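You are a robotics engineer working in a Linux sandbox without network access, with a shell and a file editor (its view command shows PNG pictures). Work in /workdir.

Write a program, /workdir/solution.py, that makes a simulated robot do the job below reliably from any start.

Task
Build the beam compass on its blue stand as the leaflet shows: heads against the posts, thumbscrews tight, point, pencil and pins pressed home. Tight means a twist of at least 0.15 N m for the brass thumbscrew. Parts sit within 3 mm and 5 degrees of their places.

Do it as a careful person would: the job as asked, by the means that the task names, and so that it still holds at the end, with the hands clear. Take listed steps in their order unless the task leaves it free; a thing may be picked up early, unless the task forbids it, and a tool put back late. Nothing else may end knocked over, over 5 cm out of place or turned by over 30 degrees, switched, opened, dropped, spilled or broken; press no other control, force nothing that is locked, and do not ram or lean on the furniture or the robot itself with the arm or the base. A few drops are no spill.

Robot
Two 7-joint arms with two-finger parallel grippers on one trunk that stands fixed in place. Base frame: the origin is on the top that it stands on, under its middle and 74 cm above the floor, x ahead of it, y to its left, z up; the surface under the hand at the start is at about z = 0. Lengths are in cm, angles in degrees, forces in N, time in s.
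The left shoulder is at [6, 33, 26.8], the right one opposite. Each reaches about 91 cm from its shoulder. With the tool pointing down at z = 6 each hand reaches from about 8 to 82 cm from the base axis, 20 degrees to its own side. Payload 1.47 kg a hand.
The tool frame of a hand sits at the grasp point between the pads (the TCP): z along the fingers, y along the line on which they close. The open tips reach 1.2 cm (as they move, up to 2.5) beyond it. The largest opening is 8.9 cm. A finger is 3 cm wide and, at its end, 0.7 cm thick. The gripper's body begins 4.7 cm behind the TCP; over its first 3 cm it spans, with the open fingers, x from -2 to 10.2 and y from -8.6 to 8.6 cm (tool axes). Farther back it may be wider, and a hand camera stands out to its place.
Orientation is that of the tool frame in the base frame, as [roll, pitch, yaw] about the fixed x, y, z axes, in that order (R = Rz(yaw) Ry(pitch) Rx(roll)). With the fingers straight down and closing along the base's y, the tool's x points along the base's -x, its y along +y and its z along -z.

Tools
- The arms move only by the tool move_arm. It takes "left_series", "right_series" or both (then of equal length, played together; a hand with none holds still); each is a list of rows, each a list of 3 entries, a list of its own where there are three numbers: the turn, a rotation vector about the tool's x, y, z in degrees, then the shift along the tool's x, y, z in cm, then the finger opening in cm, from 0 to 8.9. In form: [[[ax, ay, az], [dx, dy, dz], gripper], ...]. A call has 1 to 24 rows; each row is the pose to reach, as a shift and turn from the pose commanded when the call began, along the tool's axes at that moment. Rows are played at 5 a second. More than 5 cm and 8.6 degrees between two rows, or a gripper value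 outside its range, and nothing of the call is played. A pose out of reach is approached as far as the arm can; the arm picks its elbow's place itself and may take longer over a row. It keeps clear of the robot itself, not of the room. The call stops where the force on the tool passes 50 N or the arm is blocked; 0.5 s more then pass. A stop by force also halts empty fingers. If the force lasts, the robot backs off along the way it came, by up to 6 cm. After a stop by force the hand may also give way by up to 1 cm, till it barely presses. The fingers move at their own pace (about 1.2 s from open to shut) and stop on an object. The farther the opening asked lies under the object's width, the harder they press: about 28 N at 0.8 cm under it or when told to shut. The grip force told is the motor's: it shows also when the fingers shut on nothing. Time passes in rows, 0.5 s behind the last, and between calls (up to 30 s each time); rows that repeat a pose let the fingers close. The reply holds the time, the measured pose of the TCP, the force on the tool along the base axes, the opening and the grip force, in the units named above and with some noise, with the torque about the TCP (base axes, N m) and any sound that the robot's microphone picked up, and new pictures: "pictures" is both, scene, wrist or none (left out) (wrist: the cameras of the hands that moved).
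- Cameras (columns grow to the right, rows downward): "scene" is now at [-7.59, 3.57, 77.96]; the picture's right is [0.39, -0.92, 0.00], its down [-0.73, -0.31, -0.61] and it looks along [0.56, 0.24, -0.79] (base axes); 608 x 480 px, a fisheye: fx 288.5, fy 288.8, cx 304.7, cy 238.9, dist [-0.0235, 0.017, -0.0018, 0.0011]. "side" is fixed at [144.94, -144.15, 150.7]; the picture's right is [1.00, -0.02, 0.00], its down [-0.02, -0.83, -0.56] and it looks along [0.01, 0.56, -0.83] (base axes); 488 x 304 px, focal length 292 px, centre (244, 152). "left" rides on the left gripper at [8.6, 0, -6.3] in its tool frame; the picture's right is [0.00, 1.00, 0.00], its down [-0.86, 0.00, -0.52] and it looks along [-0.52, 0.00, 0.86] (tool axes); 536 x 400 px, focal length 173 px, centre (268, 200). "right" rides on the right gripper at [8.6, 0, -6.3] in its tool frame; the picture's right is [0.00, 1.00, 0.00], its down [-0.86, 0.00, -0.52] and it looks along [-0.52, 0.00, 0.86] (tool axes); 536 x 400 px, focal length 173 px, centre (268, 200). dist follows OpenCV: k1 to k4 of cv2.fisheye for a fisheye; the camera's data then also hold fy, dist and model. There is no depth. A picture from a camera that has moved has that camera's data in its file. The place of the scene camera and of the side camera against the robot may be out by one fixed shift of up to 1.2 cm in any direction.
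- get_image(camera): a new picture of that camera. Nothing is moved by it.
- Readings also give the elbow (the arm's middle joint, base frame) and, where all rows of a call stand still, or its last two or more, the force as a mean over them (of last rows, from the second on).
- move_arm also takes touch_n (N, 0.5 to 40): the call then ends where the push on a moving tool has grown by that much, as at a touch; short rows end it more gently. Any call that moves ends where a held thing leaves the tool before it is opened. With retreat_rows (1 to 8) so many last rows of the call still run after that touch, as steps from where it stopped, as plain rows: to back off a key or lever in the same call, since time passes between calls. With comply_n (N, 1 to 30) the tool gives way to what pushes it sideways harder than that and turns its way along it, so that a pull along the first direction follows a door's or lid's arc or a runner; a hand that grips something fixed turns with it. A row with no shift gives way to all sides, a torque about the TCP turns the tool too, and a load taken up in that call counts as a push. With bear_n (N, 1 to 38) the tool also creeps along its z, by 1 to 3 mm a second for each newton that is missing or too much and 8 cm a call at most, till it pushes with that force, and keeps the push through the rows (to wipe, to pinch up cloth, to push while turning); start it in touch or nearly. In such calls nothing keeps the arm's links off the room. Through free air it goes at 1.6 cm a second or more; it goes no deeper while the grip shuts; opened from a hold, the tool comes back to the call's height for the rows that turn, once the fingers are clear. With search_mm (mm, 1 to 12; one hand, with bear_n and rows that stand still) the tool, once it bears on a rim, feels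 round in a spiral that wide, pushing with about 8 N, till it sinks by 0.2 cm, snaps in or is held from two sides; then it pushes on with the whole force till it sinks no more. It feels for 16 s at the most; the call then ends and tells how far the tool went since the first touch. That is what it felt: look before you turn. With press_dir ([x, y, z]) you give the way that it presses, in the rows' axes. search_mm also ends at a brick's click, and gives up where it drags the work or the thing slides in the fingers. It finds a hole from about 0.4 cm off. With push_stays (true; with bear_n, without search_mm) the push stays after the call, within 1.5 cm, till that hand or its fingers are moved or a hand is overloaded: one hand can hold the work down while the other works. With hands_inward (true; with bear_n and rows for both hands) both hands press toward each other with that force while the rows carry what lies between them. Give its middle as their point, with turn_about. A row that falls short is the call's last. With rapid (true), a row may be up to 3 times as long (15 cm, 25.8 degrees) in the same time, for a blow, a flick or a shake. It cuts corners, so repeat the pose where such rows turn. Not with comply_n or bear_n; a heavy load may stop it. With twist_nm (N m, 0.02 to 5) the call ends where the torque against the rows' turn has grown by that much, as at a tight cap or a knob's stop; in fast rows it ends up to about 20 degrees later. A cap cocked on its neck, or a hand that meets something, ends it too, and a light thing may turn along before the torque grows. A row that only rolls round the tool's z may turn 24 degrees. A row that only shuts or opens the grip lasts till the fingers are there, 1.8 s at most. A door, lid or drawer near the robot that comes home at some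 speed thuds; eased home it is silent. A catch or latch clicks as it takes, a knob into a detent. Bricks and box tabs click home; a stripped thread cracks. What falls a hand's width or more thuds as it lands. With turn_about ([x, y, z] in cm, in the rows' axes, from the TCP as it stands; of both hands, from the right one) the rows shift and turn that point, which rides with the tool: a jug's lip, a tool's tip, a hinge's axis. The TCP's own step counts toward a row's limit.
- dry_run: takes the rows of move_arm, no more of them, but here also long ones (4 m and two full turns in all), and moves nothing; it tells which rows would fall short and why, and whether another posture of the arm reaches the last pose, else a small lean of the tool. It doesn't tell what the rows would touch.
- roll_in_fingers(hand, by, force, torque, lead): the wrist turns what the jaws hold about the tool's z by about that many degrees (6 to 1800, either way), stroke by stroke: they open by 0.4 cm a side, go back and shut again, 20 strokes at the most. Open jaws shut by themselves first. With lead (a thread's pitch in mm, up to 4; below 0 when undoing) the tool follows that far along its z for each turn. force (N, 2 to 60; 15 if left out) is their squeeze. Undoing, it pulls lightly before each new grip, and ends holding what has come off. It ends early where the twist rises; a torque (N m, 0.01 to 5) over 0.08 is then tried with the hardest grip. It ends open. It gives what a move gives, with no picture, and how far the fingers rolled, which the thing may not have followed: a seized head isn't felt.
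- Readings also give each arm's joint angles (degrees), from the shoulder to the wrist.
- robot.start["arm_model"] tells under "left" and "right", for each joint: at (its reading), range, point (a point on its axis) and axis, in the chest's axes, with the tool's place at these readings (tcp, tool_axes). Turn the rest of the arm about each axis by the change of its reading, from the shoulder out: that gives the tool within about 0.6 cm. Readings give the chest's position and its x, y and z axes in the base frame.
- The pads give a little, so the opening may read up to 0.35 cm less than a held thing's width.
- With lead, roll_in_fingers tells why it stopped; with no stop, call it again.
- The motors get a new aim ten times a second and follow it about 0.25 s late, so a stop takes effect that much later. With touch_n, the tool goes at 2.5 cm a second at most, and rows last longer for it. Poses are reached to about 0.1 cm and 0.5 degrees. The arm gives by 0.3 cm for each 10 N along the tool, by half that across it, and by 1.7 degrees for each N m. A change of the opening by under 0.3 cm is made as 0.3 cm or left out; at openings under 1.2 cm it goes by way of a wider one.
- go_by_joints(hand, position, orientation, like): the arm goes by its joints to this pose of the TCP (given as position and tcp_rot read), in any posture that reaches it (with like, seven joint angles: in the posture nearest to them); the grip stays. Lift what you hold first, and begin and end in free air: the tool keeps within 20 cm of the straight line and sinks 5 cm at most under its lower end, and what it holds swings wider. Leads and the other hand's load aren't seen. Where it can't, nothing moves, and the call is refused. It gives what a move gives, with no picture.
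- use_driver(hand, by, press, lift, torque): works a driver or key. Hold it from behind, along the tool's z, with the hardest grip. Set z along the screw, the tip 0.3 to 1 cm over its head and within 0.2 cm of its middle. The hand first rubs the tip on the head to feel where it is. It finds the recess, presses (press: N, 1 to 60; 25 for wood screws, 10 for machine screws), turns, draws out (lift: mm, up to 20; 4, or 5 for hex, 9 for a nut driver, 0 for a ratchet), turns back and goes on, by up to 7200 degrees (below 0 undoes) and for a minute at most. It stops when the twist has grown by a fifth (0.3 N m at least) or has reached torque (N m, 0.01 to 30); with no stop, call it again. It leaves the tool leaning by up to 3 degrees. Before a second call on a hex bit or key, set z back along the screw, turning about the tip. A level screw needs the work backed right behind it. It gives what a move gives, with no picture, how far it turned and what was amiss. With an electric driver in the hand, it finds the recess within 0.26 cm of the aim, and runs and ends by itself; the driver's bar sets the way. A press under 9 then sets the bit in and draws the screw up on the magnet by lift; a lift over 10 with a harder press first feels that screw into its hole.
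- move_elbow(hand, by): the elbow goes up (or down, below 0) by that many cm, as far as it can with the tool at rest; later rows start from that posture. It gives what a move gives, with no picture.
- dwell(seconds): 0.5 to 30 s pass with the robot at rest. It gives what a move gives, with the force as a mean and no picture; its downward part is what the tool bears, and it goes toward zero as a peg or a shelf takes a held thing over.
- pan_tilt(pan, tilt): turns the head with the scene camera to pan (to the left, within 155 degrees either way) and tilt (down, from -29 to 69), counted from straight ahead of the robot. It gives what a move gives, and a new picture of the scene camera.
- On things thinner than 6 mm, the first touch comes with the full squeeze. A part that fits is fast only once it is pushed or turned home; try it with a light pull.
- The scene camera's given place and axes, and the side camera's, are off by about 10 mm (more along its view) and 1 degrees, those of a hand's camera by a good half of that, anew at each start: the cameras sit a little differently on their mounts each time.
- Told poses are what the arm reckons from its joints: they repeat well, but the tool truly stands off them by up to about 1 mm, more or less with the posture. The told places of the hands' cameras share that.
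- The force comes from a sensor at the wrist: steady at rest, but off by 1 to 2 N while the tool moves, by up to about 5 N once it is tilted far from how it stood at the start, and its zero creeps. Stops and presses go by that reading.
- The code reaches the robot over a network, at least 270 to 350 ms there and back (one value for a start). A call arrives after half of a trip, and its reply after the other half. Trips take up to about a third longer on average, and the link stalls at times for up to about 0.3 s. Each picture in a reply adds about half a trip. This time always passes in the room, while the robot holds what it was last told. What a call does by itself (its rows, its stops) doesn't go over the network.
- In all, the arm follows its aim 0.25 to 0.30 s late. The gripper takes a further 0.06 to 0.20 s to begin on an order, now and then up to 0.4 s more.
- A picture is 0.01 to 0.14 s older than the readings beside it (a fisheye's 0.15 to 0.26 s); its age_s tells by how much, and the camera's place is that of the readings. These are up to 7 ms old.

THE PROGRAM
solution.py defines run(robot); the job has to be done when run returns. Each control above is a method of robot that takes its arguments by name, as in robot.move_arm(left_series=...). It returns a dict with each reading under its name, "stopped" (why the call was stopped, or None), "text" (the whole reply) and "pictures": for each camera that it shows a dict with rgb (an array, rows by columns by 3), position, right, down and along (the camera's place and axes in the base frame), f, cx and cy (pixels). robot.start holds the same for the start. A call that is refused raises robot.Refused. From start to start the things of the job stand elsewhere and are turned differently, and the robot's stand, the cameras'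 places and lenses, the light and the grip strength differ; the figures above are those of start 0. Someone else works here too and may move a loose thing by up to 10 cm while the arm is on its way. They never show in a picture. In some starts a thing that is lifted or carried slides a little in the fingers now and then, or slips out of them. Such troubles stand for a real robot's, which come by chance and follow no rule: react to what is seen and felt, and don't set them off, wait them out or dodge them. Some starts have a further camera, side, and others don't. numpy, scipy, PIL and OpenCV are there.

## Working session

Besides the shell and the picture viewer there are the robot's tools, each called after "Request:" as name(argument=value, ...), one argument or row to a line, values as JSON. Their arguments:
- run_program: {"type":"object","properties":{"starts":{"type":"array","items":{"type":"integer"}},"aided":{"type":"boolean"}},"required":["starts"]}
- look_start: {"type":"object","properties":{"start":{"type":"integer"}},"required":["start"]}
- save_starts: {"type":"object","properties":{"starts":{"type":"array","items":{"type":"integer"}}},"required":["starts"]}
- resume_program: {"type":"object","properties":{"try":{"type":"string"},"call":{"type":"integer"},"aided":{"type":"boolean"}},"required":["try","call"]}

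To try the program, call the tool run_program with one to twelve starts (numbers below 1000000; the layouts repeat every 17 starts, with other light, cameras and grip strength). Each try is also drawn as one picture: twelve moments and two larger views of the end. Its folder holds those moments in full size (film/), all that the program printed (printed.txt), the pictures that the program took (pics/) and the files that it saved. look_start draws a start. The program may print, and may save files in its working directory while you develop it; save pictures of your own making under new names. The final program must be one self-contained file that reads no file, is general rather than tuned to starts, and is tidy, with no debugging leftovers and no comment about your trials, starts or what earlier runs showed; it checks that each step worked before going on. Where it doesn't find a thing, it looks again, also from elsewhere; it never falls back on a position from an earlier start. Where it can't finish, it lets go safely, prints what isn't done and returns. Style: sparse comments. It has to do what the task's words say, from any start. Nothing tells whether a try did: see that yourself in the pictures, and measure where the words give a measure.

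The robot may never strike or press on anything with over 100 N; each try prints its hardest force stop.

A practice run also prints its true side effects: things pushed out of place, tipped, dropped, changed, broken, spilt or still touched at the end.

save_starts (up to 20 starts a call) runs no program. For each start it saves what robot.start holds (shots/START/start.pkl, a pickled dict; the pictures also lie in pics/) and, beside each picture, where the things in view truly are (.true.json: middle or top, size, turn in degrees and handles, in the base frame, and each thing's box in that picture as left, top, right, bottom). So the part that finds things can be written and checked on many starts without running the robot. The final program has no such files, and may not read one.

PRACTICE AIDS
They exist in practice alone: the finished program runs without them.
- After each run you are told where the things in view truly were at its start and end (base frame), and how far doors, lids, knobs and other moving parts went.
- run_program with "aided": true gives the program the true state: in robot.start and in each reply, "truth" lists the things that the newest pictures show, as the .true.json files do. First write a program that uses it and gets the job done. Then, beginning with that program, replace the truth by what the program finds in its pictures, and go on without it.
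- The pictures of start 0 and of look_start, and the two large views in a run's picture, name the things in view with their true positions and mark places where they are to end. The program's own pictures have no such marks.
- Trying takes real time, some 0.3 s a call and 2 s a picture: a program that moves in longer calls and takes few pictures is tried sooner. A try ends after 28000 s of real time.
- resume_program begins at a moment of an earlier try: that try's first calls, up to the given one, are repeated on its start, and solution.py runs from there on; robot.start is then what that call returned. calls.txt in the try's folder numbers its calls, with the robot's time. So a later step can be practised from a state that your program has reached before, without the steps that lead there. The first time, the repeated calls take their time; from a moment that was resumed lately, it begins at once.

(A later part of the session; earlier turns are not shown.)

```bash
cd /workdir && wc -l src/*.py dev/*.py && cat src/a_geom.py src/b_arm.py
```

```text
   117 src/a_geom.py
   270 src/b_arm.py
   259 src/c_sight.py
   203 src/d_things.py
   294 src/e_hand.py
   360 src/f_job.py
    71 dev/ba.py
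    40 dev/base0.py
     4 dev/build.py
    28 dev/c1.py
    20 dev/chroma.py
    37 dev/dims.py
     5 dev/dump.py
    17 dev/ex1.py
    57 dev/ex2.py
    30 dev/ex3.py
    14 dev/ex4.py
    17 dev/ex_arm.py
    23 dev/ex_jam.py
    30 dev/ex_map.py
    22 dev/ex_roll.py
    21 dev/ex_wall.py
    21 dev/fake.py
   115 dev/hook.py
    78 dev/kin0.py
    59 dev/lab.py
     5 dev/m2.py
    21 dev/meas.py
     2 dev/mk_jam.py
    22 dev/t_arm.py
     9 dev/t_ask.py
    14 dev/t_cal.py
    17 dev/t_cal2.py
    39 dev/t_col.py
    15 dev/t_dims.py
    24 dev/t_dims2.py
    29 dev/t_dims3.py
    18 dev/t_dims4.py
    16 dev/t_err.py
     9 dev/t_fp.py
     7 dev/t_g.py
    13 dev/t_loc.py
    20 dev/t_mv.py
    17 dev/t_plan.py
    32 dev/t_plan2.py
    13 dev/t_plan3.py
    10 dev/t_r1.py
    14 dev/t_ro.py
    10 dev/t_sh.py
    20 dev/t_stand.py
     9 dev/t_str.py
    13 dev/t_up.py
    15 dev/t_v.py
     5 dev/t_w2.py
     7 dev/t_wall.py
    15 dev/up.py
    14 dev/wall.py
    25 dev/x1.py
     7 dev/x10.py
    36 dev/x11.py
    20 dev/x12.py
    34 dev/x13.py
    36 dev/x2.py
    32 dev/x3.py
    11 dev/x4.py
    33 dev/x5.py
    23 dev/x6.py
    11 dev/x7.py
     6 dev/x8.py
    20 dev/x9.py
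    26 dev/xworld.py
  3006 total
"""Builds the beam compass: beam, heads, thumbscrews, point and pencil, pins.

Lengths are in cm and angles in degrees. A pose is a 4x4 matrix in the base frame.
"""
import contextlib
import itertools
import math

import cv2
import numpy as np
from scipy.sparse.csgraph import dijkstra
from scipy.spatial.transform import Rotation

X, Y, Z = np.eye(3)


class Trouble(Exception):
    """A step did not work out; it may be tried again."""


# ---------------------------------------------------------------- poses

def shift(x=0., y=0., z=0.):
    pose = np.eye(4)
    pose[:3, 3] = x, y, z
    return pose


def turn(vector):
    pose = np.eye(4)
    pose[:3, :3] = cv2.Rodrigues(np.radians(np.asarray(vector, float)))[0]
    return pose


def about(point, vector):
    return shift(*point) @ turn(vector) @ shift(*-point)


def down(yaw, tilt=0., roll=0.):
    """Fingers down, camera toward yaw; tilt raises the camera's side."""
    return turn(Z * yaw) @ turn(X * 180) @ turn(Y * tilt) @ turn(X * roll)


def upright(pose):
    """The pose set level on the table."""
    return shift(*pose[:2, 3]) @ turn(Z * azimuth(pose[:3, 0]))


def inverse(pose):
    return np.linalg.inv(pose)


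def place(pose, points):
    return np.asarray(points, float) @ pose[:3, :3].T + pose[:3, 3]


def step_to(start, goal):
    """Turn and shift from start to goal, along the axes of start."""
    step = inverse(start) @ goal
    return Rotation.from_matrix(step[:3, :3]).as_rotvec(degrees=True), step[:3, 3]


def line(start, goal, cm, degrees):
    spin, move = step_to(start, goal)
    count = max(1, math.ceil(norm(move) / cm), math.ceil(norm(spin) / degrees))
    return [start @ shift(*move * k / count) @ turn(spin * k / count) for k in range(1, count + 1)]


def euler(pose):
    yaw = azimuth(pose[:3, 0])
    rest = turn(Z * -yaw) @ pose
    return [math.degrees(math.atan2(-rest[1, 2], rest[1, 1])), math.degrees(math.atan2(-rest[2, 0], rest[0, 0])), yaw]


def norm(vectors):
    return np.linalg.norm(vectors, axis=-1)


def unit(vectors):
    return vectors / np.maximum(norm(vectors), 1e-9)[..., None]


def azimuth(vector):
    return math.degrees(math.atan2(vector[1], vector[0]))


def angle(a, b):
    return math.degrees(math.acos(np.clip(unit(a) @ unit(b), -1, 1)))


def wrap(degrees):
    return (degrees + 180) % 360 - 180


def block(pose, low, high, round=False):
    """An obstacle, square or round about its z: the pose of its middle and its half sizes."""
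    low, high = np.array(low, float), np.array(high, float)
    return pose @ shift(*(low + high) / 2), np.abs(high - low)[int(round):] / 2


def clearance(balls, blocks):
    """Least gap between balls (..., n, 4: middle and radius) and blocks."""
    least = np.full(balls.shape[:-2], 20.)
    for pose, half in blocks:
        local = np.abs((balls[..., :3] - pose[:3, 3]) @ pose[:3, :3])
        out = (local if len(half) == 3 else np.stack([norm(local[..., :2]), local[..., 2]], -1)) - half
        gap = norm(np.maximum(out, 0)) + np.minimum(out.max(-1), 0) - balls[..., 3]
        least = np.minimum(least, gap.min(-1))
    return least


def carry(poses, balls):
    """Balls (n, 4) of a frame, at each of its poses (..., 4, 4)."""
    middles = balls[:, :3] @ np.swapaxes(poses[..., :3, :3], -1, -2) + poses[..., None, :3, 3]
    return np.concatenate([middles, np.broadcast_to(balls[:, 3:], middles.shape[:-1] + (1,))], -1)


# ---------------------------------------------------------------- arms

OPEN = 8.9
GIVE = np.array([.015, .015, .03])
# Balls (ahead, inward, up, radius) round links 1 to 6, from the shoulder, with all joints at zero.
LINKS = [[(0, 6.5, 0, 6.2), (4.9, 10.9, 0, 1.7), (-4.9, 10.9, 0, 1.7)],
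         [(0, 6.2, 5, 6.4), (0, 6.5, 10, 6.4), (0, 0, 11, 6), (0, 0, 16, 5.5), (0, 0, 21, 5.5)],
         [(3, 2, 26, 5.7), (5.2, 1.5, 29.3, 5.7)],
         [(5.2, -7.2, 29.3, 5.3), (1.3, -7.2, 32.7, 5.2), (-2.5, -6.5, 36, 5.3), (-2.5, 0, 37, 5.2), (-2.5, 0, 43, 5), (-2.5, 0, 49, 5)],
         [(-2.5, -2, 54, 5.5), (-2.5, -4.8, 59, 5.2), (-2.5, -4.8, 63.6, 5.2)],
         [(-2.5, 2, 63.6, 5.2), (-10.1, 0, 61.5, 5.2), (-10.1, 0, 65.5, 5), (-10.1, 0, 70, 4.5)]]
PALM = [(0, 2.5, -7.3, 3.2), (0, -2.5, -7.3, 3.2), (0, 1.5, -12, 4.3), (0, -1.5, -12, 4.3), (0, 0, -16, 4.8),
        (-3.8, 0, -10, 2.7), (9, 0, -7.4, 3), (6, 0, -10.5, 1.6)]


def tip(opening):
    """How far the fingertips reach beyond the TCP."""
    return math.sqrt(5.5 ** 2 - (opening / 2 - .9) ** 2) - 2.95


def hand_balls(opening):
    half, end = opening / 2, tip(opening)
    outline = [(.3, .3, .35), (.3, 1.1, .35), (.6, 2.2, .65), (.7, 3.4, .8), (1.4, 4.8, 1), (2.4, 6.3, 1.2), (3.4, 7.6, 1.4)]
    fingers = [(x * (1.6 - r), y * (half + out), end - back, r)
               for out, back, r in outline for y in (-1, 1) for x in ((-1, -.5, 0, .5, 1) if r < .5 else (-1, 0, 1))]
    return np.array(fingers + PALM)


class Chain:
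    """Kinematics of one arm, for many postures at once."""

    def __init__(self, model, chest):
        self.low, self.high = np.array(model['range'], float).T
        self.low[5] = 0  # the wrist always bends the same way
        self.points, self.axes = np.array(model['point']) + chest, unit(np.array(model['axis'], float))
        self.tool = shift(*np.array(model['tcp']) + chest)
        self.tool[:3, :3] = Rotation.from_matrix(np.array(model['tool_axes']).T).as_matrix()
        self.twists = np.zeros((7, 4, 4))
        self.twists[:, :3, :3] = np.cross(np.eye(3), self.axes[:, None])
        self.twists[:, :3, 3] = np.cross(self.points, self.axes)
        self.zero = np.array(model['at'], float)
        upright = self.links(np.zeros(7))
        shoulder = place(upright[0], self.points[1])
        mirror = np.array([1, -np.sign(shoulder[1]), 1, 1])
        self.balls = [carry(inverse(link) @ shift(*shoulder), np.array(balls) * mirror)
                      for link, balls in zip(upright, LINKS)]

    def links(self, joints):
        angles = np.radians(joints - self.zero)[..., None, None]
        frames = np.eye(4) + np.sin(angles) * self.twists + (1 - np.cos(angles)) * (self.twists @ self.twists)
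        for k in range(1, 7):
            frames[..., k, :, :] = frames[..., k - 1, :, :] @ frames[..., k, :, :]
        return frames

    def pose(self, joints):
        return self.links(joints)[..., 6, :, :] @ self.tool

    def body(self, joints):
        frames = self.links(joints)
        return np.concatenate([carry(frames[..., k, :, :], balls) for k, balls in enumerate(self.balls)], -2)

    def solve(self, pose, joints, rounds):
        """Least joint motion toward the pose; also tells which postures got there."""
        joints = joints.copy()
        for _ in range(rounds):
            frames = self.links(joints)
            tool = frames[:, 6] @ self.tool
            axes = np.einsum('nkij,kj->nki', frames[..., :3, :3], self.axes)
            points = np.einsum('nkij,kj->nki', frames[..., :3, :3], self.points) + frames[..., :3, 3]
            spin = np.cross(tool[:, :3, :3], pose[:3, :3], axisa=1, axisb=0).sum(1) / 2
            error = np.hstack([pose[:3, 3] - tool[:, :3, 3], 20 * spin])
            jacobian = np.concatenate([np.cross(axes, tool[:, None, :3, 3] - points), 20 * axes], -1)
            square = np.swapaxes(jacobian, 1, 2) @ jacobian + .3 * np.eye(6)
            change = np.degrees(jacobian @ np.linalg.solve(square, error[..., None]))[..., 0]
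            joints += change / np.maximum(1, np.abs(change).max(1) / 25)[:, None]
        return joints, np.abs(self.pose(joints) - pose).max((1, 2)) < .02

    def postures(self, pose, near):
        seeds = [[j1, j2, j3, 115, j5, j6, j7]
                 for j1, j2, j3 in ((20, 0, 0), (45, -5, -25), (70, -20, -50), (95, -35, -70), (120, -45, -80),
                                    (145, -45, -100), (60, 30, -45), (85, 30, -75))
                 for j5, j6 in ((0, 70), (90, 80), (-90, 80), (0, 130)) for j7 in (-120, 0, 120)]
        joints, good = self.solve(pose, np.array(seeds + [near], float), 30)
        joints = wrap(joints[good])
        joints = joints[(self.margin(joints) > 3) & (joints[:, 0] > 15)]
        return joints[np.unique(np.round(joints / 12), axis=0, return_index=True)[1]]

    def margin(self, joints):
        return np.minimum(joints - self.low, self.high - joints).min(-1)


class Arm:
    def __init__(self, robot, side, world):
        self.robot, self.side, self.world = robot, side, world
        self.sign = 1 if side == 'left' else -1
        self.home = shift(40, 38 * self.sign, 28) @ down(0)
        self.chain = Chain(robot.start['arm_model'][side], np.array(robot.start['chest position']))
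        self.load, self.other, self.snapped = np.zeros((0, 4)), None, False
        self.read(robot.start)
        self.opening = OPEN

    def read(self, reply):
        self.reply = reply
        self.pose = shift(*reply[self.side + '_position'])
        self.pose[:3, :3] = Rotation.from_euler('xyz', reply[self.side + '_tcp_rot'], degrees=True).as_matrix()
        self.joints = np.array(reply[self.side + '_joint angles'], float)
        self.force = np.array(reply[self.side + '_contact_force'], float)
        self.width, self.aim = reply[self.side + '_width'], self.pose
        self.snapped |= 'snap' in str(reply.get('heard'))
        return reply

    def play(self, poses, **options):
        """Rows count from the commanded pose, so that is tracked beside the measured one."""
        rows = [[*(part.tolist() for part in step_to(self.aim, pose)), self.opening] for pose in poses]
        stopped = self.read(self.robot.move_arm(**{self.side + '_series': rows}, **options))['stopped']
        spin, move = step_to(poses[-1], self.pose)
        trust = 1 if stopped or 'bear_n' in options or 'comply_n' in options or norm(move) > .2 or norm(spin) > 1 else .3
        self.aim = poses[-1] @ shift(*move * trust) @ turn(spin * trust)
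        return stopped

    def move(self, goal, cm=3., hold=1, **options):
        """Straight to the goal; tells why it stopped early, if it did."""
        while True:
            poses = line(self.aim, goal, cm, 7.5) + [goal] * hold
            stopped = self.play(poses[:24], **options)
            if stopped or len(poses) <= 24:
                return stopped

    def go(self, goal, cm=3.):
        stopped = self.move(goal, cm)
        if stopped:
            raise Trouble(f'the {self.side} hand was stopped: {stopped}')

    def settle(self, goal, cm=2.):
        for _ in range(3):
            self.go(goal, cm)
            spin, move = step_to(self.pose, goal)
            if norm(move) < .07 and norm(spin) < .35:
                return
        if norm(move) > .3 or norm(spin) > 2:
            raise Trouble(f'the {self.side} hand falls short of its aim')

    def grip(self, opening):
        rows = 2 + math.ceil(abs(opening - self.width) * .7)
        self.opening = float(opening)
        self.play([self.aim] * rows)

    def touch(self, at, above=1., below=.6):
        """Lowers the fingertips on to something; tells how far above the pose they met it."""
        self.settle(shift(z=above) @ at)
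        if not self.move(shift(z=-below) @ at, cm=.12, hold=1, touch_n=3):
            raise Trouble(f'the {self.side} hand feels nothing where it should')
        return (self.pose - at)[2, 3]

    def bear(self, newtons, poses, way=-Z, **options):
        stopped = self.play(poses, bear_n=newtons, press_dir=(way @ self.aim[:3, :3]).tolist(), **options)
        if not stopped:
            self.aim = self.aim @ shift(*-(self.force @ self.aim[:3, :3]) * GIVE)
        return stopped

    def balls(self, poses):
        return carry(poses, np.vstack([hand_balls(self.opening), self.load]))

    def obstacles(self):
        other, half = self.other, self.other.opening / 2 + 1
        balls = np.vstack([other.chain.body(other.joints), other.balls(other.pose)])
        return (self.world.blocks() + [block(other.pose, (-1.6, -half, -6), (1.6, half, 2.6))]
                + [(shift(*ball[:3]), np.full(3, ball[3])) for ball in balls if ball[3] > 1.05])

    def strain(self, joints, blocks):
        """Cost of postures: near a joint's limit, folded up, or close to something."""
        room = clearance(self.chain.body(joints), blocks)
        margin = self.chain.margin(joints)
        return (np.maximum(0, 25 - margin) ** 2 / 8 + np.maximum(0, joints[..., 3] - 145) / 2
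                + 8 * np.maximum(0, 4 - room) ** 2 + 1000 * ((room < 0) | (margin < 4)))

    def follow(self, joints, poses, blocks):
        """The worst cost on the way of straight moves through the poses, for each posture at the first."""
        track, lost = [joints], np.zeros(len(joints), bool)
        for start, goal in zip(poses, poses[1:]):
            for pose in line(start, goal, 4, 12):
                joints, good = self.chain.solve(pose, joints, 4)
                track.append(joints)
                lost |= ~good
        return self.strain(np.array(track), blocks).max(0) + 1000 * lost

    def options(self, poses, blocks):
        """Postures at the first pose from which the others can be reached, best first."""
        joints = self.chain.postures(poses[0], self.joints)
        if not len(joints):
            return joints, np.zeros(0)
        cost = self.follow(joints, poses, blocks) + (np.abs(joints[:, 0] - 80) + np.abs(joints[:, 2] + 55)) / 15
        order = np.argsort(cost)
        return joints[order], cost[order]

    def effort(self, *poses):
        return min(self.options(poses, self.obstacles())[1], default=1000.)

    def risk(self, track, blocks):
        """Cost of a run of postures for what it passes closely; near its ends, no more room is asked than they have."""
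        poses, cost = self.chain.pose(track), 0
        gone = np.cumsum(norm(np.diff(poses[:, :3, 3], axis=0, prepend=poses[:1, :3, 3])))
        for balls in (self.chain.body(track)[:, len(LINKS[0]):], self.balls(poses)):
            room = clearance(balls, blocks)
            due = np.minimum(room[0] + gone / 10, room[-1] + (gone[-1] - gone) / 10)
            cost += 4 * (np.minimum(3, due) - room).max().clip(0) ** 2 + 1000 * (room < np.minimum(1.2, due - .3)).any()
        return cost

    def route(self, goals, costs, blocks):
        """Postures that lead clear of everything to the best of the goals."""
        ends = np.vstack([self.joints, goals])
        raised = [self.chain.solve(shift(z=rise) @ self.chain.pose(joints), joints[None], 6)[0][0]
                  for joints in ends for rise in (6, 15)]
        stops = np.array(raised + [(80, -15, -65, j4, -15, 65, j7) for j4 in (105, 130) for j7 in (-120, 0, 120)])
        room = np.minimum(clearance(self.chain.body(stops), blocks), clearance(self.balls(self.chain.pose(stops)), blocks))
        nodes = np.vstack([ends, stops[(room > 2) & (self.chain.margin(stops) > 4)]])
        spans = np.abs(nodes[:, None] - nodes).max(-1)
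        lengths, checked = 2 + spans / 15, set()
        while True:
            totals, before = dijkstra(lengths, indices=0, return_predecessors=True)
            way = [1 + np.argmin(totals[1:len(ends)] + costs)]
            if totals[way[0]] >= 1000:
                raise Trouble(f'the {self.side} arm finds no free way')
            while way[0]:
                way.insert(0, before[way[0]])
            fresh = set(zip(way, way[1:])) - checked
            if not fresh:
                return nodes[way[1:]]
            for a, b in fresh:
                lengths[a, b] += self.risk(np.linspace(nodes[a], nodes[b], 3 + int(spans[a, b] / 3)), blocks)
            checked |= fresh

    def swing(self, posture, pose=None):
        """By the joints, in steps so short that the robot has no reason to leave the direct way."""
        path = self.chain.pose(np.linspace(self.joints, posture, 21))
        places = path[:, :3, 3]
        if (norm(places - np.linspace(places[0], places[-1], 21)).max() > 13
                or places[[0, -1], 2].min() - places[:, 2].min() > 3):
            self.swing((self.joints + posture) / 2)
            return self.swing(posture, pose)
        pose = path[-1] if pose is None else pose
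        self.read(self.robot.go_by_joints(hand=self.side, position=pose[:3, 3].tolist(), orientation=euler(pose),
                                          like=posture.tolist()))
        if self.reply['stopped']:
            raise Trouble(f'the {self.side} arm was stopped: {self.reply["stopped"]}')
        if np.abs(self.joints - posture).max() > 20:
            raise Trouble(f'the {self.side} arm has taken another posture')
        self.aim = pose

    def reach(self, *poses):
        """Through free air to the first pose, in a posture that suits the moves to the others."""
        blocks = self.obstacles()
        goals, costs = self.options(poses, blocks)
        if not len(goals) or costs[0] >= 1000:
            raise Trouble(f'the {self.side} arm does not reach there')
        straight = np.array([self.pose] + line(self.pose, poses[0], 1.5, 6))
        room = clearance(self.balls(straight), blocks)
        if (len(straight) < 9 and self.joints[0] > 30 and room.min() > min(1.5, room[[0, -1]].min() - .1)
                and self.follow(self.joints[None], (self.pose,) + poses, blocks)[0] < costs[0] + 2):
            return self.go(poses[0])
        count = min(8, (costs < costs[0] + 40).sum())
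        *stops, goal = self.route(goals[:count], costs[:count], blocks)
        for posture in stops:
            self.swing(posture)
        self.swing(goal, poses[0])

    def park(self):
        if np.abs(self.pose - self.home).max() > .5:
            self.reach(self.home)
```

```bash
cd /workdir && cat src/e_hand.py
```

```text
# ---------------------------------------------------------------- looking and handling

SPARE = 1.2
CAMERA = shift(8.6, 0, -6.3) @ turn(Y * -31.1) @ turn(Z * 90)


def view(point, distance, yaw, tilt=0.):
    """The hand's pose from which its camera has the point ahead of the fingers."""
    return shift(*point) @ down(yaw, tilt) @ shift(.375 * distance - 8.6, 0, 6.3 - .927 * distance)


class Hand(Arm):
    """An arm that looks for parts and handles them."""

    def __init__(self, robot, side, world):
        super().__init__(robot, side, world)
        self.camera, self.board = CAMERA, np.array([.15, -.27, 5.])
        self.part = self.origin = self.span = None
        self.chance = np.random.default_rng(0)

    @property
    def carried(self):
        return self.pose @ inverse(self.part.grip)

    def shot(self):
        picture = self.robot.get_image(camera=self.side)['pictures'][self.side]
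        return Shot(self, picture, self.world.things() + ([(self.part.shape, self.carried)] if self.part else []))

    def look(self, views):
        """Pictures from those of the views that are free and differ from each other."""
        taken = []
        for at in views:
            eye = (at @ CAMERA)[:3, 3]
            if (all(norm(eye - other) > 5 for other in taken)
                    and clearance(carry(at, hand_balls(self.opening)), self.obstacles()) > 1.5 and self.effort(at) < 60):
                self.reach(at)
                taken.append(eye)
                yield self.shot()

    def glance(self, at):
        """Two pictures from either side of a pose."""
        shots = []
        for side in (-3, 3):
            self.go(at @ shift(y=side))
            shots.append(self.shot())
        return shots

    def close_ups(self, part, pose):
        point = place(pose, part.shape.centre)
        if part.shape is BEAM:
            across = wrap(2 * azimuth(pose[:3, 0])) / 2
            views = [view(place(pose, (0, y, .9)), distance, across, tilt)
                     for distance in (19, 25) for y, tilt in ((5, 20), (-5, -10), (-5, 30), (5, -5), (0, 8))]
        else:
            views = [view(point + Z * (point[2] > 4), distance, yaw * self.sign)
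                     for distance in (16, 21, 26) for yaw in (-20, 70, -110, 25, -65, 115, 160)]
        shots = []
        for shot in self.look(views):
            shots.append(shot)
            if sum(shot.share(part.shape, pose) > .5 for shot in shots) == 2 or len(shots) == 4:
                break
        return shots

    def leads(self, part):
        """Poses at which the part may be: where it was last, then what wider and wider looks show."""
        if part.pose is not None:
            yield part.pose
        places = [(3, 22, 30, 0), (3, 34, 26, 90), (-5, 16, 22, 90), (12, 14, 22, 0), (-6, 34, 22, 0), (14, 36, 22, 90),
                  (3, 48, 24, 0), (8, 0, 24, 0), (-6, 0, 24, -90), (3, -20, 30, 0)]
        for x, y, distance, yaw in places:
            point = place(self.world.board, (x, y * self.sign, 0))
            shots = list(itertools.islice(self.look(view(point, distance, (yaw + spin) * self.sign, 10) for spin in (0, 45, -45)), 1))
            if shots:
                yield from [pose for score, pose in self.world.sightings(part, shots, LEVELS)[:2] if score > .8 * part.least]

    def find(self, part):
        for pose in self.leads(part):
            for _ in range(3):
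                shots = self.close_ups(part, pose)
                score, seen = (shots and self.world.sightings(part, shots, known=[pose]) or [(0, None)])[0]
                if score < part.least:
                    break
                pose, step = seen, norm(place(seen, part.spot) - place(pose, part.spot))
                if step < 3:
                    part.pose = self.world.grounded(part, pose)
                    return
        raise Trouble('it is not to be seen')

    def legs(self, poses, offsets, blocks, width):
        """For tool poses (n, m, 4, 4): the way in from the offsets and out again, and how cramped it is."""
        ways = np.stack([shift(*offset) @ poses for offset in offsets] + [poses @ shift(z=-back) for back in (0, 2.5, 5)], 2)
        tilts = np.degrees(np.arccos(-poses[:, 0, 2, 2].clip(-1, 1)))
        costs = np.full(poses.shape[:2], 1000.)
        fair = (tilts < 96) & (np.abs(poses[:, 0, 2, 1]) < .35)
        balls = carry(ways[fair], np.vstack([hand_balls(width), hand_balls(width + SPARE)]))
        room, beside = (clearance(balls + (0, 0, lift, 0), blocks).min(-1) for lift in (0, .5))
        costs[fair] = 1000 * ((room < .05) | (beside < .35)) + tilts[fair, None] / 8 + 25 * np.maximum(0, .7 - beside)
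        return ways, costs

    def easiest(self, ways, costs):
        costs = costs + np.array([norm(step_to(self.pose, way[0])[0]) for way in ways]) / 30
        best = (1000, None)
        for rank, index in enumerate(np.argsort(costs)):
            if costs[index] + 8 < best[0] and (rank < 4 or best[0] > costs[index] + 60):
                best = min(best, (costs[index] + self.effort(*ways[index]), index), key=lambda option: option[0])
        return best

    def plan(self, part, pose, goals, offsets, prices=None):
        """The least cost of taking the part from this pose to a goal, and the pose, width, grip and goal that give it.

        Goals with prices are for laying it down.
        """
        mounting = prices is None
        blocks = self.world.blocks([part])
        helper = [block(self.world.stand, (-8, -3 * self.sign, 9), (8, -20 * self.sign, 40))] * (mounting and part.shape is not BEAM)
        starts = np.array([pose @ turn(Z * spin) for spin in range(0, 360, 30 if part.round else 360)])
        options = []
        for width, grips, costs in part.grips(mounting):
            costs = costs + self.chance.uniform(0, 12 * part.tries)
            picks, first = self.legs(starts[:, None] @ grips, [7 * Z], blocks, width)
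            if first.min() < 1000:
                puts, second = self.legs(np.array(goals)[:, None] @ grips, offsets, blocks + helper, width)
                second += 0 if mounting else np.array(prices)[:, None]
                total = costs + first.min(0) + second.min(0)
                k = total.argmin()
                options.append((total[k], costs[k], width, grips[k], (picks[:, k], first[:, k]), (puts[:, k], second[:, k])))
        best = (1000, None)
        for bound, cost, width, grip, pick, put in sorted(options, key=lambda option: option[0]):
            if bound + 25 < best[0]:
                (first, start), (second, goal) = self.easiest(*pick), self.easiest(*put)
                if cost + first + second < best[0]:
                    best = cost + first + second, (starts[start], width, grip, goals[goal])
        return best

    def free_spot(self, part):
        long = part.shape is BEAM
        spots = np.array([(x, y * self.sign, .9) for x in range(-4, 19, 2) for y in range(0, 4 if long else 38, 2)])
        points = place(self.world.board, spots[:, None] + np.linspace(-15 * long, 15 * long, 21)[:, None] * Y + 1.5 * Z)
        room = clearance(np.dstack([points, np.zeros(points.shape[:2])]), self.world.blocks([part], floors=False))
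        return place(self.world.board, spots[np.argmax(np.minimum(room, 7) - norm(spots - (8, 24 * self.sign, 0)) / 20)])

    def fetch(self, part, goals, offsets):
        """Picks the part up in a grip that suits one of the goals, and tells which. A part that lies badly is laid better first."""
        for _ in range(5):
            self.find(part)
            if plan := self.plan(part, part.pose, goals, offsets)[1]:
                self.pick(part, *plan[:3])
                return plan[3]
            if not (self.roll(part) if part.shape is BEAM and part.pose[2, 2] < .7 else self.rearrange(part, goals, offsets)):
                self.shove(part)
        raise Trouble('no grip suits it')

    def rearrange(self, part, goals, offsets):
        """Lays the part on a free spot, as handily as it can be laid; tells whether there was a way to."""
        spot = self.free_spot(part)
        for up in part.ups[:1] if part.round else part.ups:
            rests = [part.resting(up, yaw, spot, .9) for yaw in range(0, 360, 180 if part.shape is BEAM else 45)]
            prices = [self.plan(part, rest, goals, offsets)[0] if up is part.ups[0]
                      else 20 * (1 - rest[1, 2] * self.sign) + self.chance.uniform(0, 10) for rest in rests]
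            if plan := self.plan(part, part.pose, rests, [6 * Z], prices)[1]:
                self.pick(part, *plan[:3])
                self.lay(plan[3])
                return True
            if angle(up, part.pose[2, :3]) < 30:
                break
        return False

    def roll(self, beam):
        """Turns the beam a quarter about its length by passing it to the other hand; tells whether it could be taken."""
        other = self.other
        if not (plan := self.plan(beam, beam.pose, [shift(z=10) @ beam.pose], [Z], [0])[1]):
            return False
        self.pick(beam, *plan[:3])
        level = max((beam.resting(np.round(self.origin[2, :3]), yaw, (48, 0), 20) for yaw in (90, -90)),
                    key=lambda pose: -pose[1, 2] * self.sign)
        middle, half, width = place(level, beam.spot), -45 * self.sign * X, 3 - self.span
        tilted, ahead = about(middle, half) @ level, np.sign((level @ beam.grip)[0, 0])
        take = shift(*middle - 11 * ahead * X) @ turn(-half) @ down(90 + 90 * ahead) @ shift(z=self.span / 2 - .3 - tip(width))
        other.reach(take @ shift(z=-9), take)
        other.grip(width + 2 * SPARE)
        self.reach(tilted @ beam.grip, tilted @ beam.grip @ shift(z=-5))
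        self.check_grip(self.shot())
        other.settle(self.carried @ inverse(tilted) @ take, 1.)
        other.grip(0)
        if abs(other.width - width) > .35:
            other.grip(width + 2 * SPARE)
            raise Trouble('the other hand did not close on it')
        self.release()
        rest = shift(*self.free_spot(beam) + self.span / 2 * Z) @ turn(90 * ahead * self.sign * Z) @ turn(half) @ shift(*-middle) @ tilted
        other.hold(beam, width, inverse(beam.pose) @ other.pose, rest)
        self.park()
        other.lay(rest)
        other.park()
        return True

    def shove(self, part):
        """Pushes the part a little way toward free room with the shut fingers, or topples it if it stands on its head."""
        points, balls = place(part.pose, part.shape.points), carry(part.pose, part.shape.balls())
        height = points[:, 2].max() - 1.2 if part.round and part.pose[2, 2] < -.9 else self.world.floor(points).max() + .3
        blocks, walls, ways = self.world.blocks([part]), self.world.blocks([part], floors=False), []
        for yaw, spin in itertools.product(range(0, 360, 15), (0, 90, 180, 270)):
            way = place(turn(Z * yaw), X)
            pose = shift(*part.place[:2], height + tip(0)) @ down(yaw + spin)
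            backs = np.array([shift(*-back * way) @ pose for back in np.arange(1, 19, .5)])
            start = backs[np.argmax(clearance(carry(backs, hand_balls(0)), part.shape.blocks(part.pose)) > .4)]
            path = np.array([shift(z=7) @ start] + [shift(*cm * way) @ start for cm in range(5)])
            room = clearance(balls + np.arange(5)[:, None, None] * np.append(way, 0), walls)
            if clearance(carry(path, hand_balls(0)), blocks).min() > .15 and room.min() > min(0, room[0]) - .2:
                ways.append((min(room[-1], 3) - norm((start - pose)[:3, 3]) / 4 + self.chance.uniform(0, .5), path, way))
        for _, path, way in sorted(ways, key=lambda option: -option[0]):
            ahead = part.place + 7 * way
            if self.world.floor(ahead) >= min(.9, self.world.floor(part.place)) and ahead[0] < 61 and self.effort(*path) < 100:
                self.reach(*path)
                self.grip(0)
                if not self.move(path[1], cm=.4, touch_n=4):
                    self.move(path[-1], cm=.3, touch_n=4)
                    self.go(shift(*-.5 * way) @ self.aim)
                    part.pose = shift(*(self.pose - path[1])[:2, 3]) @ part.pose
                return self.go(shift(z=7) @ self.aim)
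        raise Trouble('it lies where the fingers do not get at it')

    def confirm(self, part, shots):
        doubt, axes = ((.5, .05, .1, .5, .1, 1), part.pose) if part.shape is BEAM else ((.5, .5, .02, 1, 1, 5), np.eye(4))
        seen = fit(part.shape, part.pose, shots, doubt, axes=axes)
        if match(part.shape, seen, shots[-1:]) < part.faint or norm(place(seen, part.spot) - part.place) > .6:
            raise Trouble('it no longer lies where it was seen')
        part.pose = seen
        return seen

    def hold(self, part, width, grip, origin):
        self.part, self.span, self.origin, part.grip = part, width, origin, grip
        self.load = carry(inverse(grip), part.shape.balls())

    def grasp(self, part, width, grip):
        """Closes in on the part from a little way back along the fingers, checking its place on the way."""
        self.grip(width + SPARE)
        shots = [self.shot()]
        at = self.confirm(part, shots) @ grip
        stopped = self.move(at @ shift(z=-1), cm=.5, hold=0, touch_n=5) or self.move(at, cm=.2, touch_n=5)
        short = step_to(self.pose, at)[1][2]
        if stopped and short > .3:
            raise Trouble('the fingers met something on the way to it')
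        at = self.confirm(part, shots + [self.shot()]) @ grip
        self.settle(at @ shift(z=-max(short, 0) - .05) if stopped else at)
        self.grip(0)
        if abs(self.width - width) > .35:
            self.grip(width + SPARE)
            raise Trouble('the fingers did not close on it')
        self.hold(part, width, grip @ shift(*step_to(at, self.pose)[1] * (1, 0, 1)), part.pose)

    def pick(self, part, pose, width, grip):
        part.pose, at = pose, pose @ grip
        self.reach(at @ shift(z=-6), at, shift(z=7) @ at)
        self.grasp(part, width, grip)
        self.go(shift(z=7) @ self.aim)

    def check_grip(self, shot):
        """Measures how the part sits in the fingers."""
        part, held = self.part, self.carried
        ray = place(inverse(self.pose), place(held, part.shape.centre)) - CAMERA[:3, 3]
        axes = self.pose @ turn(Y * math.degrees(math.atan2(ray[0], ray[2])))
        seen = fit(part.shape, held, [shot], (.05 if part.shape is BEAM else .3, .3, .04, 1, 1, 1), axes=axes)
        moved = norm(place(seen, part.shape.corners) - place(held, part.shape.corners)).max()
        if self.width < self.span - .35 or match(part.shape, seen, [shot]) < part.faint or moved > .4:
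            raise Trouble('it has slid in the fingers')
        part.grip = inverse(seen) @ self.pose

    def release(self):
        part = self.part
        part.pose = self.carried
        self.part, part.grip, self.load = None, None, np.zeros((0, 4))
        self.grip(self.span + SPARE)
        self.go(self.aim @ shift(z=-5), 2.)

    def lay(self, goal):
        at = goal @ self.part.grip
        self.reach(shift(z=6) @ at, at, at @ shift(z=-5))
        self.move(shift(z=-.5) @ at, cm=.2, hold=0, touch_n=3)
        self.release()

    def recover(self):
        """Comes clear of the work with empty fingers."""
        part = self.part
        if part and part.mounted:
            self.release()
        elif part and self.width < self.span - .5:
            part.pose = part.resting(part.ups[0], 0, place(self.carried, part.spot), .9)
            self.part, part.grip, self.load = None, None, np.zeros((0, 4))
        if self.pose[2, 3] < 18 or self.other.part:
            self.move(shift(z=5) @ self.aim if self.part else self.aim @ shift(z=-5), 1.)
        if self.part:
            stood = part.holder and self.origin[2, 2] > .9
            self.lay(shift(*self.free_spot(part) - self.origin[:3, 3]) @ self.origin if stood else self.origin)
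```

```bash
cd /workdir && cat src/f_job.py
```

```text
# ---------------------------------------------------------------- the job

BEAM_SEAT, HEAD_SEAT, POST = 6.7, 5.9, 10.45
TAPS = sorted((.15 * (i + j / 2) * X + .13 * j * Y for i in range(-2, 3) for j in range(-2, 3) if abs(i + j) < 3), key=norm)
NUDGES = [.15 * (x * X + z * Z) for x, z in ((0, 0), (0, 1), (0, -1), (1, 0), (-1, 0))]
ROCKING = (2, 2, -2, -2, 2, 2, -2, -2, 0, 0)
TWIST = .22


class Job:
    def __init__(self, robot):
        self.robot, self.world = robot, World()
        left, right = (Hand(robot, side, self.world) for side in ('left', 'right'))
        left.other, right.other = right, left
        self.hands = {'left': left, 'right': right}
        self.beam, self.tight = self.world.parts[0], set()

    def survey(self, hand):
        """Wide pictures of this hand's side, in which the stand is found."""
        world, sign = self.world, hand.sign
        shots = []
        for y, distance, yaw in ((20, 33, 0), (32, 30, 90), (5, 33, 0), (15, 28, 45), (-10, 33, 0)):
            shots += hand.look([view((42, y * sign, 1), distance, yaw * sign, 15)])
            if len(shots) < 2:
                continue
            guesses = [shift(*point[:2]) @ turn(Z * (yaw + spin)) @ shift(-.5)
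                       for shot in shots for _, point, yaw in shot.streaks(STAND, 'blue', 30, 9, 2.63, 1) for spin in (90, -90)]
            stands = [fit(STAND, guess, shots, (2, 2, .5, .3, .3, 3), (12, 10, 8, 6, 4, 3, 2)) for guess in guesses]
            if world.stand is not None:
                stands.append(fit(STAND, world.stand, shots, (.5, .5, .3, .3, .3, 1.5)))
            if stands and match(STAND, stand := likeliest(STAND, stands, shots)[0], shots) > .3:
                world.move_stand(upright(stand))
                return shots
        raise Trouble('the stand is not to be seen')

    def scan(self, hand, shots):
        for part in self.world.parts:
            if part.side == hand.side and not part.mounted:
                score, pose = (self.world.sightings(part, shots) or [(0, None)])[0]
                if score > part.least:
                    part.pose = pose

    def get_bearings(self, hand, _):
        """Learns from the stand how the camera sits on the hand, and finds the things on this side."""
        world, sign = self.world, hand.sign
        hand.park()
        wide = self.survey(hand)
        if world.board is None:
            world.board = world.stand
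            guesses = [world.board @ shift(-12.6, y, .9) @ turn(Y * -30) for y in range(-12, 13, 3)]
            world.leaflet = likeliest(LEAFLET, [fit(LEAFLET, guess, wide, (1, 3, .1, .1, 1, 2), (12, 8, 5, 3, 2)) for guess in guesses], wide)[0]
        views = ((4, 24, 0, 10), (6, 22, 90, -5), (3, 22, -90, 0), (9, 20, -120, 55), (5, 22, -45, -15))
        shots = wide + list(hand.look(view(place(world.stand, (.5, y * sign, 3)), distance, yaw * sign, tilt)
                                      for y, distance, yaw, tilt in views))
        stand = world.stand
        for reaches in ((12, 10, 8, 6, 4), (3, 2, 1.5, 1, 1, 1)):
            stand = fit(STAND, stand, shots, (2, 2, .1, .05, .05, 2), reaches, camera=(1,) * 6)
        if len(shots) < 5 or match(STAND, stand, shots) < .33:
            hand.camera = CAMERA
            raise Trouble('the pictures of the stand do not agree')
        world.stand = upright(stand)
        world.board = upright(fit(BOARD, stand, wide, (.5, .5, .01, .01, .01, .3)))
        self.scan(hand, wide)

    def locate(self, shots, part=None):
        """Measures the stand and a part on it afresh, but for their known heights; tells how well the part matches."""
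        stand = fit(STAND, self.world.stand, shots, (.5, .5, .3, .3, .3, 1.5), (6, 4, 3, 2, 1.5, 1, 1))
        if match(STAND, stand, shots) < .2:
            raise Trouble('the stand is not where it was')
        self.world.move_stand(upright(stand))
        if part:
            doubt, seat = ((.1, .3, .15, .7, .3, .3), BEAM_SEAT) if part is self.beam else ((.15, .3, .15, 1, 1, 1), HEAD_SEAT)
            seen = fit(part.shape, shift(z=stand[2, 3]) @ part.pose, shots, doubt, axes=stand)
            part.pose = shift(z=seat - seen[2, 3]) @ seen
            return match(part.shape, seen, shots)

    def on_stand(self, pose):
        return inverse(self.world.stand) @ pose

    def fingertips(self, y, z, yaw):
        return self.world.stand @ shift(0, y, z + tip(0)) @ down(yaw)

    @contextlib.contextmanager
    def holding(self, hand):
        """The hand presses the beam into its post."""
        at = self.fingertips(6.7 * hand.sign, BEAM_SEAT + 1.8, 90 * hand.sign)
        hand.reach(shift(z=6) @ at, at)
        hand.grip(0)
        try:
            hand.touch(at)
            hand.bear(15, [hand.aim] * 10, push_stays=True, comply_n=1)
            yield
        finally:
            hand.move(shift(z=7) @ hand.aim, 2.)
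            hand.park()

    def seat_beam(self, hand, beam):
        seats = [shift(z=BEAM_SEAT) @ turn(Z * spin) for spin in (0, 180)]
        seat = self.on_stand(hand.fetch(beam, [self.world.stand @ seat for seat in seats], [5 * Z]))

        def at(offset):
            return self.world.stand @ shift(*offset) @ seat @ beam.grip

        def lower(offset):
            hand.go(shift(z=BEAM_SEAT + 2 - hand.carried[2, 3]) @ hand.aim, 1.)
            hand.settle(at(offset + 2 * Z))
            hand.move(at(offset - .6 * Z), cm=.15, hold=0, touch_n=4, comply_n=1.5)
            hand.bear(6, [hand.aim] * 8, comply_n=1)
            return hand.carried[2, 3] - BEAM_SEAT

        hand.reach(at(5 * Z), at(0 * Z))
        shots = hand.glance(at(5 * Z))
        self.locate(shots)
        hand.check_grip(shots[-1])
        hand.go(at(3 * Z))
        offset, misses, heights = np.zeros(3), [0, 0], {}
        while (height := lower(offset)) > .2:
            heights[tuple(offset)] = height
            axis = int(height < .9)
            misses[axis] += 1
            if misses[axis] > 4:
                if lower(np.array(min(heights, key=heights.get))) > .9:
                    raise Trouble('it does not go down into the posts')
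                break
            offset[axis] = (-1) ** misses[axis] * .2 * math.ceil(misses[axis] / 2)
        hand.release()
        beam.pose = self.world.stand @ seats[0]
        shots = hand.glance(hand.aim @ shift(z=-2))
        if self.locate(shots, beam) < beam.faint or norm(self.on_stand(beam.pose)[:2, 3]) > .3:
            raise Trouble('it does not sit in the posts')
        top = self.fingertips(0, BEAM_SEAT + 1.8, azimuth(hand.pose[:3, 0]) - azimuth(self.world.stand[:3, 0]))
        hand.grip(0)
        height = hand.touch(top)
        hand.go(shift(z=6) @ top)
        if height > .2:
            raise Trouble('its notch is not over the key')
        beam.mounted = True

    def gap(self, head, pose=None):
        return self.on_stand(head.pose if pose is None else pose)[1, 3] * head.sign - POST

    def on_beam(self, head, gap):
        return self.beam.pose @ shift(0, (POST + gap) * head.sign - self.on_stand(self.beam.pose)[1, 3], HEAD_SEAT - BEAM_SEAT)

    def feed(self, hand, head, goal):
        """Slides the held head inward till the gap to its post is that small, rocking it where it catches; tells if it got there."""
        inward, stuck = self.world.stand[:3, 1] * -head.sign, 0
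        for axis in (X, Z, Y) * 5:
            before = self.gap(head, hand.carried)
            hand.move(shift(*(before - goal + .7) * inward) @ hand.aim, cm=.15, touch_n=4, comply_n=1.5)
            if self.gap(head, hand.carried) > goal and hand.width > 5:
                bore = place(hand.carried, (0, 0, 1.7))
                hand.bear(4, [about(bore, axis * spin) @ hand.aim for spin in ROCKING], inward)
            if hand.width < 5:
                head.mounted = True
                raise Trouble('it has slipped out of the fingers')
            gap = self.gap(head, hand.carried)
            stuck = stuck + 1 if gap > before - .15 else 0
            if gap < goal or stuck > 2:
                return gap < goal
        return False

    def thread(self, hand, head):
        outward = self.world.stand[:3, 1] * head.sign

        def at(gap):
            return self.on_beam(head, gap) @ head.grip

        hand.fetch(head, [self.on_beam(head, 0)], [8.2 * outward + 5 * Z, 8.2 * outward])
        hand.reach(shift(z=5) @ at(8.2), at(8.2), at(0))
        with self.holding(hand.other):
            shots = hand.glance(shift(z=4) @ at(8.2))
            hand.check_grip(shots[-1])
            hand.go(at(8.2))
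            shots.append(hand.shot())
            self.locate(shots, self.beam)
            hand.check_grip(shots[-1])
            for nudge in NUDGES:
                hand.settle(shift(*nudge) @ at(7.8))
                if self.feed(hand, head, 5.8):
                    break
                hand.move(shift(*(7.8 - self.gap(head, hand.carried)) * outward) @ hand.aim, cm=.3)
            else:
                raise Trouble('it does not go on to the beam')
            head.mounted = True
            self.feed(hand, head, .2)
            hand.release()

    def slide_head(self, hand, head):
        """Puts the head on the beam if it is not yet, and takes it anew till it is seen to touch its post."""
        if not head.mounted:
            self.thread(hand, head)
        grip = shift(1.25, .6 * head.sign, 2 + tip(5.3)) @ down(90 * head.sign)
        for _ in range(4):
            at = self.on_beam(head, self.gap(head)) @ grip
            hand.reach(shift(z=9) @ at, at, self.on_beam(head, 0) @ grip)
            shots = hand.glance(shift(z=9) @ at)
            head.pose = likeliest(head.shape, [head.pose] + [self.on_beam(head, gap) for gap in np.arange(0, 7, .25)], shots)[0]
            if self.locate(shots, head) < head.faint:
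                head.mounted = False
                raise Trouble(f'{head.name} is not on the beam')
            if self.gap(head) < .15 + .03 * head.tries:
                return
            with self.holding(hand.other):
                hand.go(shift(z=6) @ head.pose @ grip)
                hand.grasp(head, 5.3, grip)
                self.feed(hand, head, 0)
                hand.release()
        raise Trouble(f'{head.name} does not reach its post')

    def insert(self, hand, rod):
        goals = [rod.hole @ shift(z=-rod.entry) @ turn(Z * spin) for spin in range(0, 360, 30)]
        spin = inverse(rod.hole) @ hand.fetch(rod, goals, [(rod.entry + 5) * Z]) @ shift(z=rod.entry)

        def at(offset):
            return rod.hole @ shift(*offset) @ spin @ rod.grip

        def depth():
            return -(inverse(rod.hole) @ hand.carried)[2, 3]

        hand.reach(at(5 * Z), at(-rod.entry * Z), at(-rod.entry * Z) @ shift(z=-5))
        with self.holding(hand.other):
            shots = hand.glance(at(4.5 * Z) @ shift(z=-3 * (1 + hand.pose[2, 2])))
            hand.check_grip(shots[-1])
            hand.go(at(4.5 * Z))
            hand.go(at(1.5 * Z))
            shots.append(hand.shot())
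            self.locate(shots, rod.base)
            hand.check_grip(shots[-1])
            hand.snapped = False
            for offset in TAPS:
                hand.settle(at(offset + .6 * Z))
                unloaded = hand.force[2]
                if hand.move(at(offset - .8 * Z), cm=.1, hold=0, touch_n=2.5):
                    if depth() < -.3:
                        raise Trouble('it has slid in the fingers')
                    hand.bear(max(1, rod.push + unloaded), [hand.aim] * 8)
                if depth() > .27:
                    break
                hand.go(shift(z=.6) @ hand.aim)
            else:
                raise Trouble('it does not find its hole')
            if rod.entry > 1:
                hand.move(at(offset - rod.entry * Z), cm=.3, touch_n=6)
            hand.release()
            rod.mounted = True

    def inspect(self, hand, rod, yaw, spins=()):
        """Looks whether the rod stands in its hole; tells the hand's pose with the fingertips on it once it is home."""
        length = rod.shape.corners[:, 2].max()

        def top():
            x, y, _ = place(rod.pose, length * Z)
            return shift(x, y, rod.hole[2, 3] - rod.home + length + tip(0)) @ down(azimuth(self.world.stand[:3, 0]) + yaw)

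        rise = max(0, (rod.pose - rod.hole)[2, 3] + rod.home - 1)
        hand.reach(shift(z=6 + rise) @ top(), top(), *(top() @ turn(Z * spin) for spin in spins))
        shots = hand.glance(shift(z=6 + rise) @ top())
        self.locate(shots, rod.base)
        depths = -(inverse(rod.hole) @ rod.pose)[2, 3], rod.entry, rod.home
        rod.pose = likeliest(rod.shape, [fit(rod.shape, rod.hole @ shift(z=-depth), shots, (.1, .1, .3, 2, 2, .1))
                                         for depth in depths], shots)[0]
        if match(rod.shape, rod.pose, shots) < max(rod.faint, .2):
            rod.mounted = False
            raise Trouble('it does not stand in its hole')
        return top()

    def wind(self, hand, top, way, strokes):
        """Turns a thumbscrew about a fixed axis, so that its head keeps its place; tells whether it came tight."""
        start, end = (top @ turn(Z * spin * way) @ shift(z=1.05 + spin * way / 1500) for spin in (-75, 75))
        hand.grip(3.8)
        hand.go(shift(z=3) @ start)
        for _ in range(strokes):
            hand.settle(start)
            hand.grip(0)
            if hand.width < 2:
                raise Trouble('the fingers miss it')
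            stopped = hand.move(end, hold=0, **({'twist_nm': TWIST} if way > 0 else {}))
            hand.grip(3.8)
            if stopped:
                break
        hand.go(shift(z=5) @ hand.aim, 2.)
        return 'twist' in str(stopped) or 'torque' in str(stopped)

    def tighten(self, hand, screw):
        head = screw.base
        if not screw.mounted:
            self.insert(hand, screw)
        top = self.inspect(hand, screw, 0, (75, -75))
        if self.gap(head) > .2:
            if screw in self.tight:
                self.wind(hand, top, -1, 2)
                self.tight.remove(screw)
            self.slide_head(hand, head)
            screw.pose = screw.hole @ shift(z=-screw.entry)
            top = self.inspect(hand, screw, 0, (75, -75))
        if self.wind(hand, shift(*-self.gap(head) * head.sign * self.world.stand[:3, 1]) @ top, 1, 16):
            self.tight.add(screw)
        top = self.inspect(hand, screw, 0)
        hand.grip(0)
        height = hand.touch(top)
        hand.go(shift(z=6) @ top)
        if screw not in self.tight or height > .22:
            raise Trouble('it has not come tight')
        if self.gap(head) > .22 + .03 * screw.tries:
            raise Trouble(f'{head.name} has crept from its post')

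    def press(self, hand, rod):
        if not rod.mounted:
            self.insert(hand, rod)
        top = self.inspect(hand, rod, 90 * hand.sign)
        rise = max(0, (rod.pose - rod.hole)[2, 3] + rod.home)
        hand.grip(0)
        hand.go(shift(z=3 + rise) @ top)
        with self.holding(hand.other):
            hand.touch(top, 1 + rise)
            for newtons in (14, 22, 30, 36, 40):
                hand.move(shift(z=-1.8 - (hand.pose - top)[2, 3]) @ hand.aim, cm=.1, hold=0, touch_n=newtons, comply_n=1)
                height = (hand.pose - top)[2, 3]
                if hand.snapped and height < .2:
                    break
            hand.go(shift(z=4) @ hand.aim, 1.)
        self.inspect(hand, rod, 90 * hand.sign)
        if height > .2 or not (hand.snapped or rod.tries):
            raise Trouble('it is not home')

    def attempt(self, step, hand, part):
        for tries in range(7):
            try:
                if tries:
                    hand.other.recover()
                    hand.recover()
                hand.other.park()
                if tries and part:
                    part.tries = tries
                    self.scan(hand, self.survey(hand))
                step(hand, part)
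                return True
            except (Trouble, self.robot.Refused) as trouble:
                print(f'{part.name if part else "getting bearings"}: {trouble}')
        return False

    def withdraw(self):
        for hand in self.hands.values():
            for move in (hand.recover, hand.park):
                with contextlib.suppress(Trouble, self.robot.Refused):
                    move()


def run(robot):
    job = Job(robot)
    parts = job.world.parts
    steps = [job.seat_beam] + [job.slide_head] * 2 + [job.tighten] * 2 + [job.press] * 4
    done = 0
    if all(job.attempt(job.get_bearings, hand, None) for hand in job.hands.values()):
        while done < len(parts) and job.attempt(steps[done], job.hands[parts[done].side], parts[done]):
            done += 1
    job.withdraw()
    print('Not mounted: ' + ', '.join(part.name for part in parts[done:]) if parts[done:] else 'The compass is built.')
```

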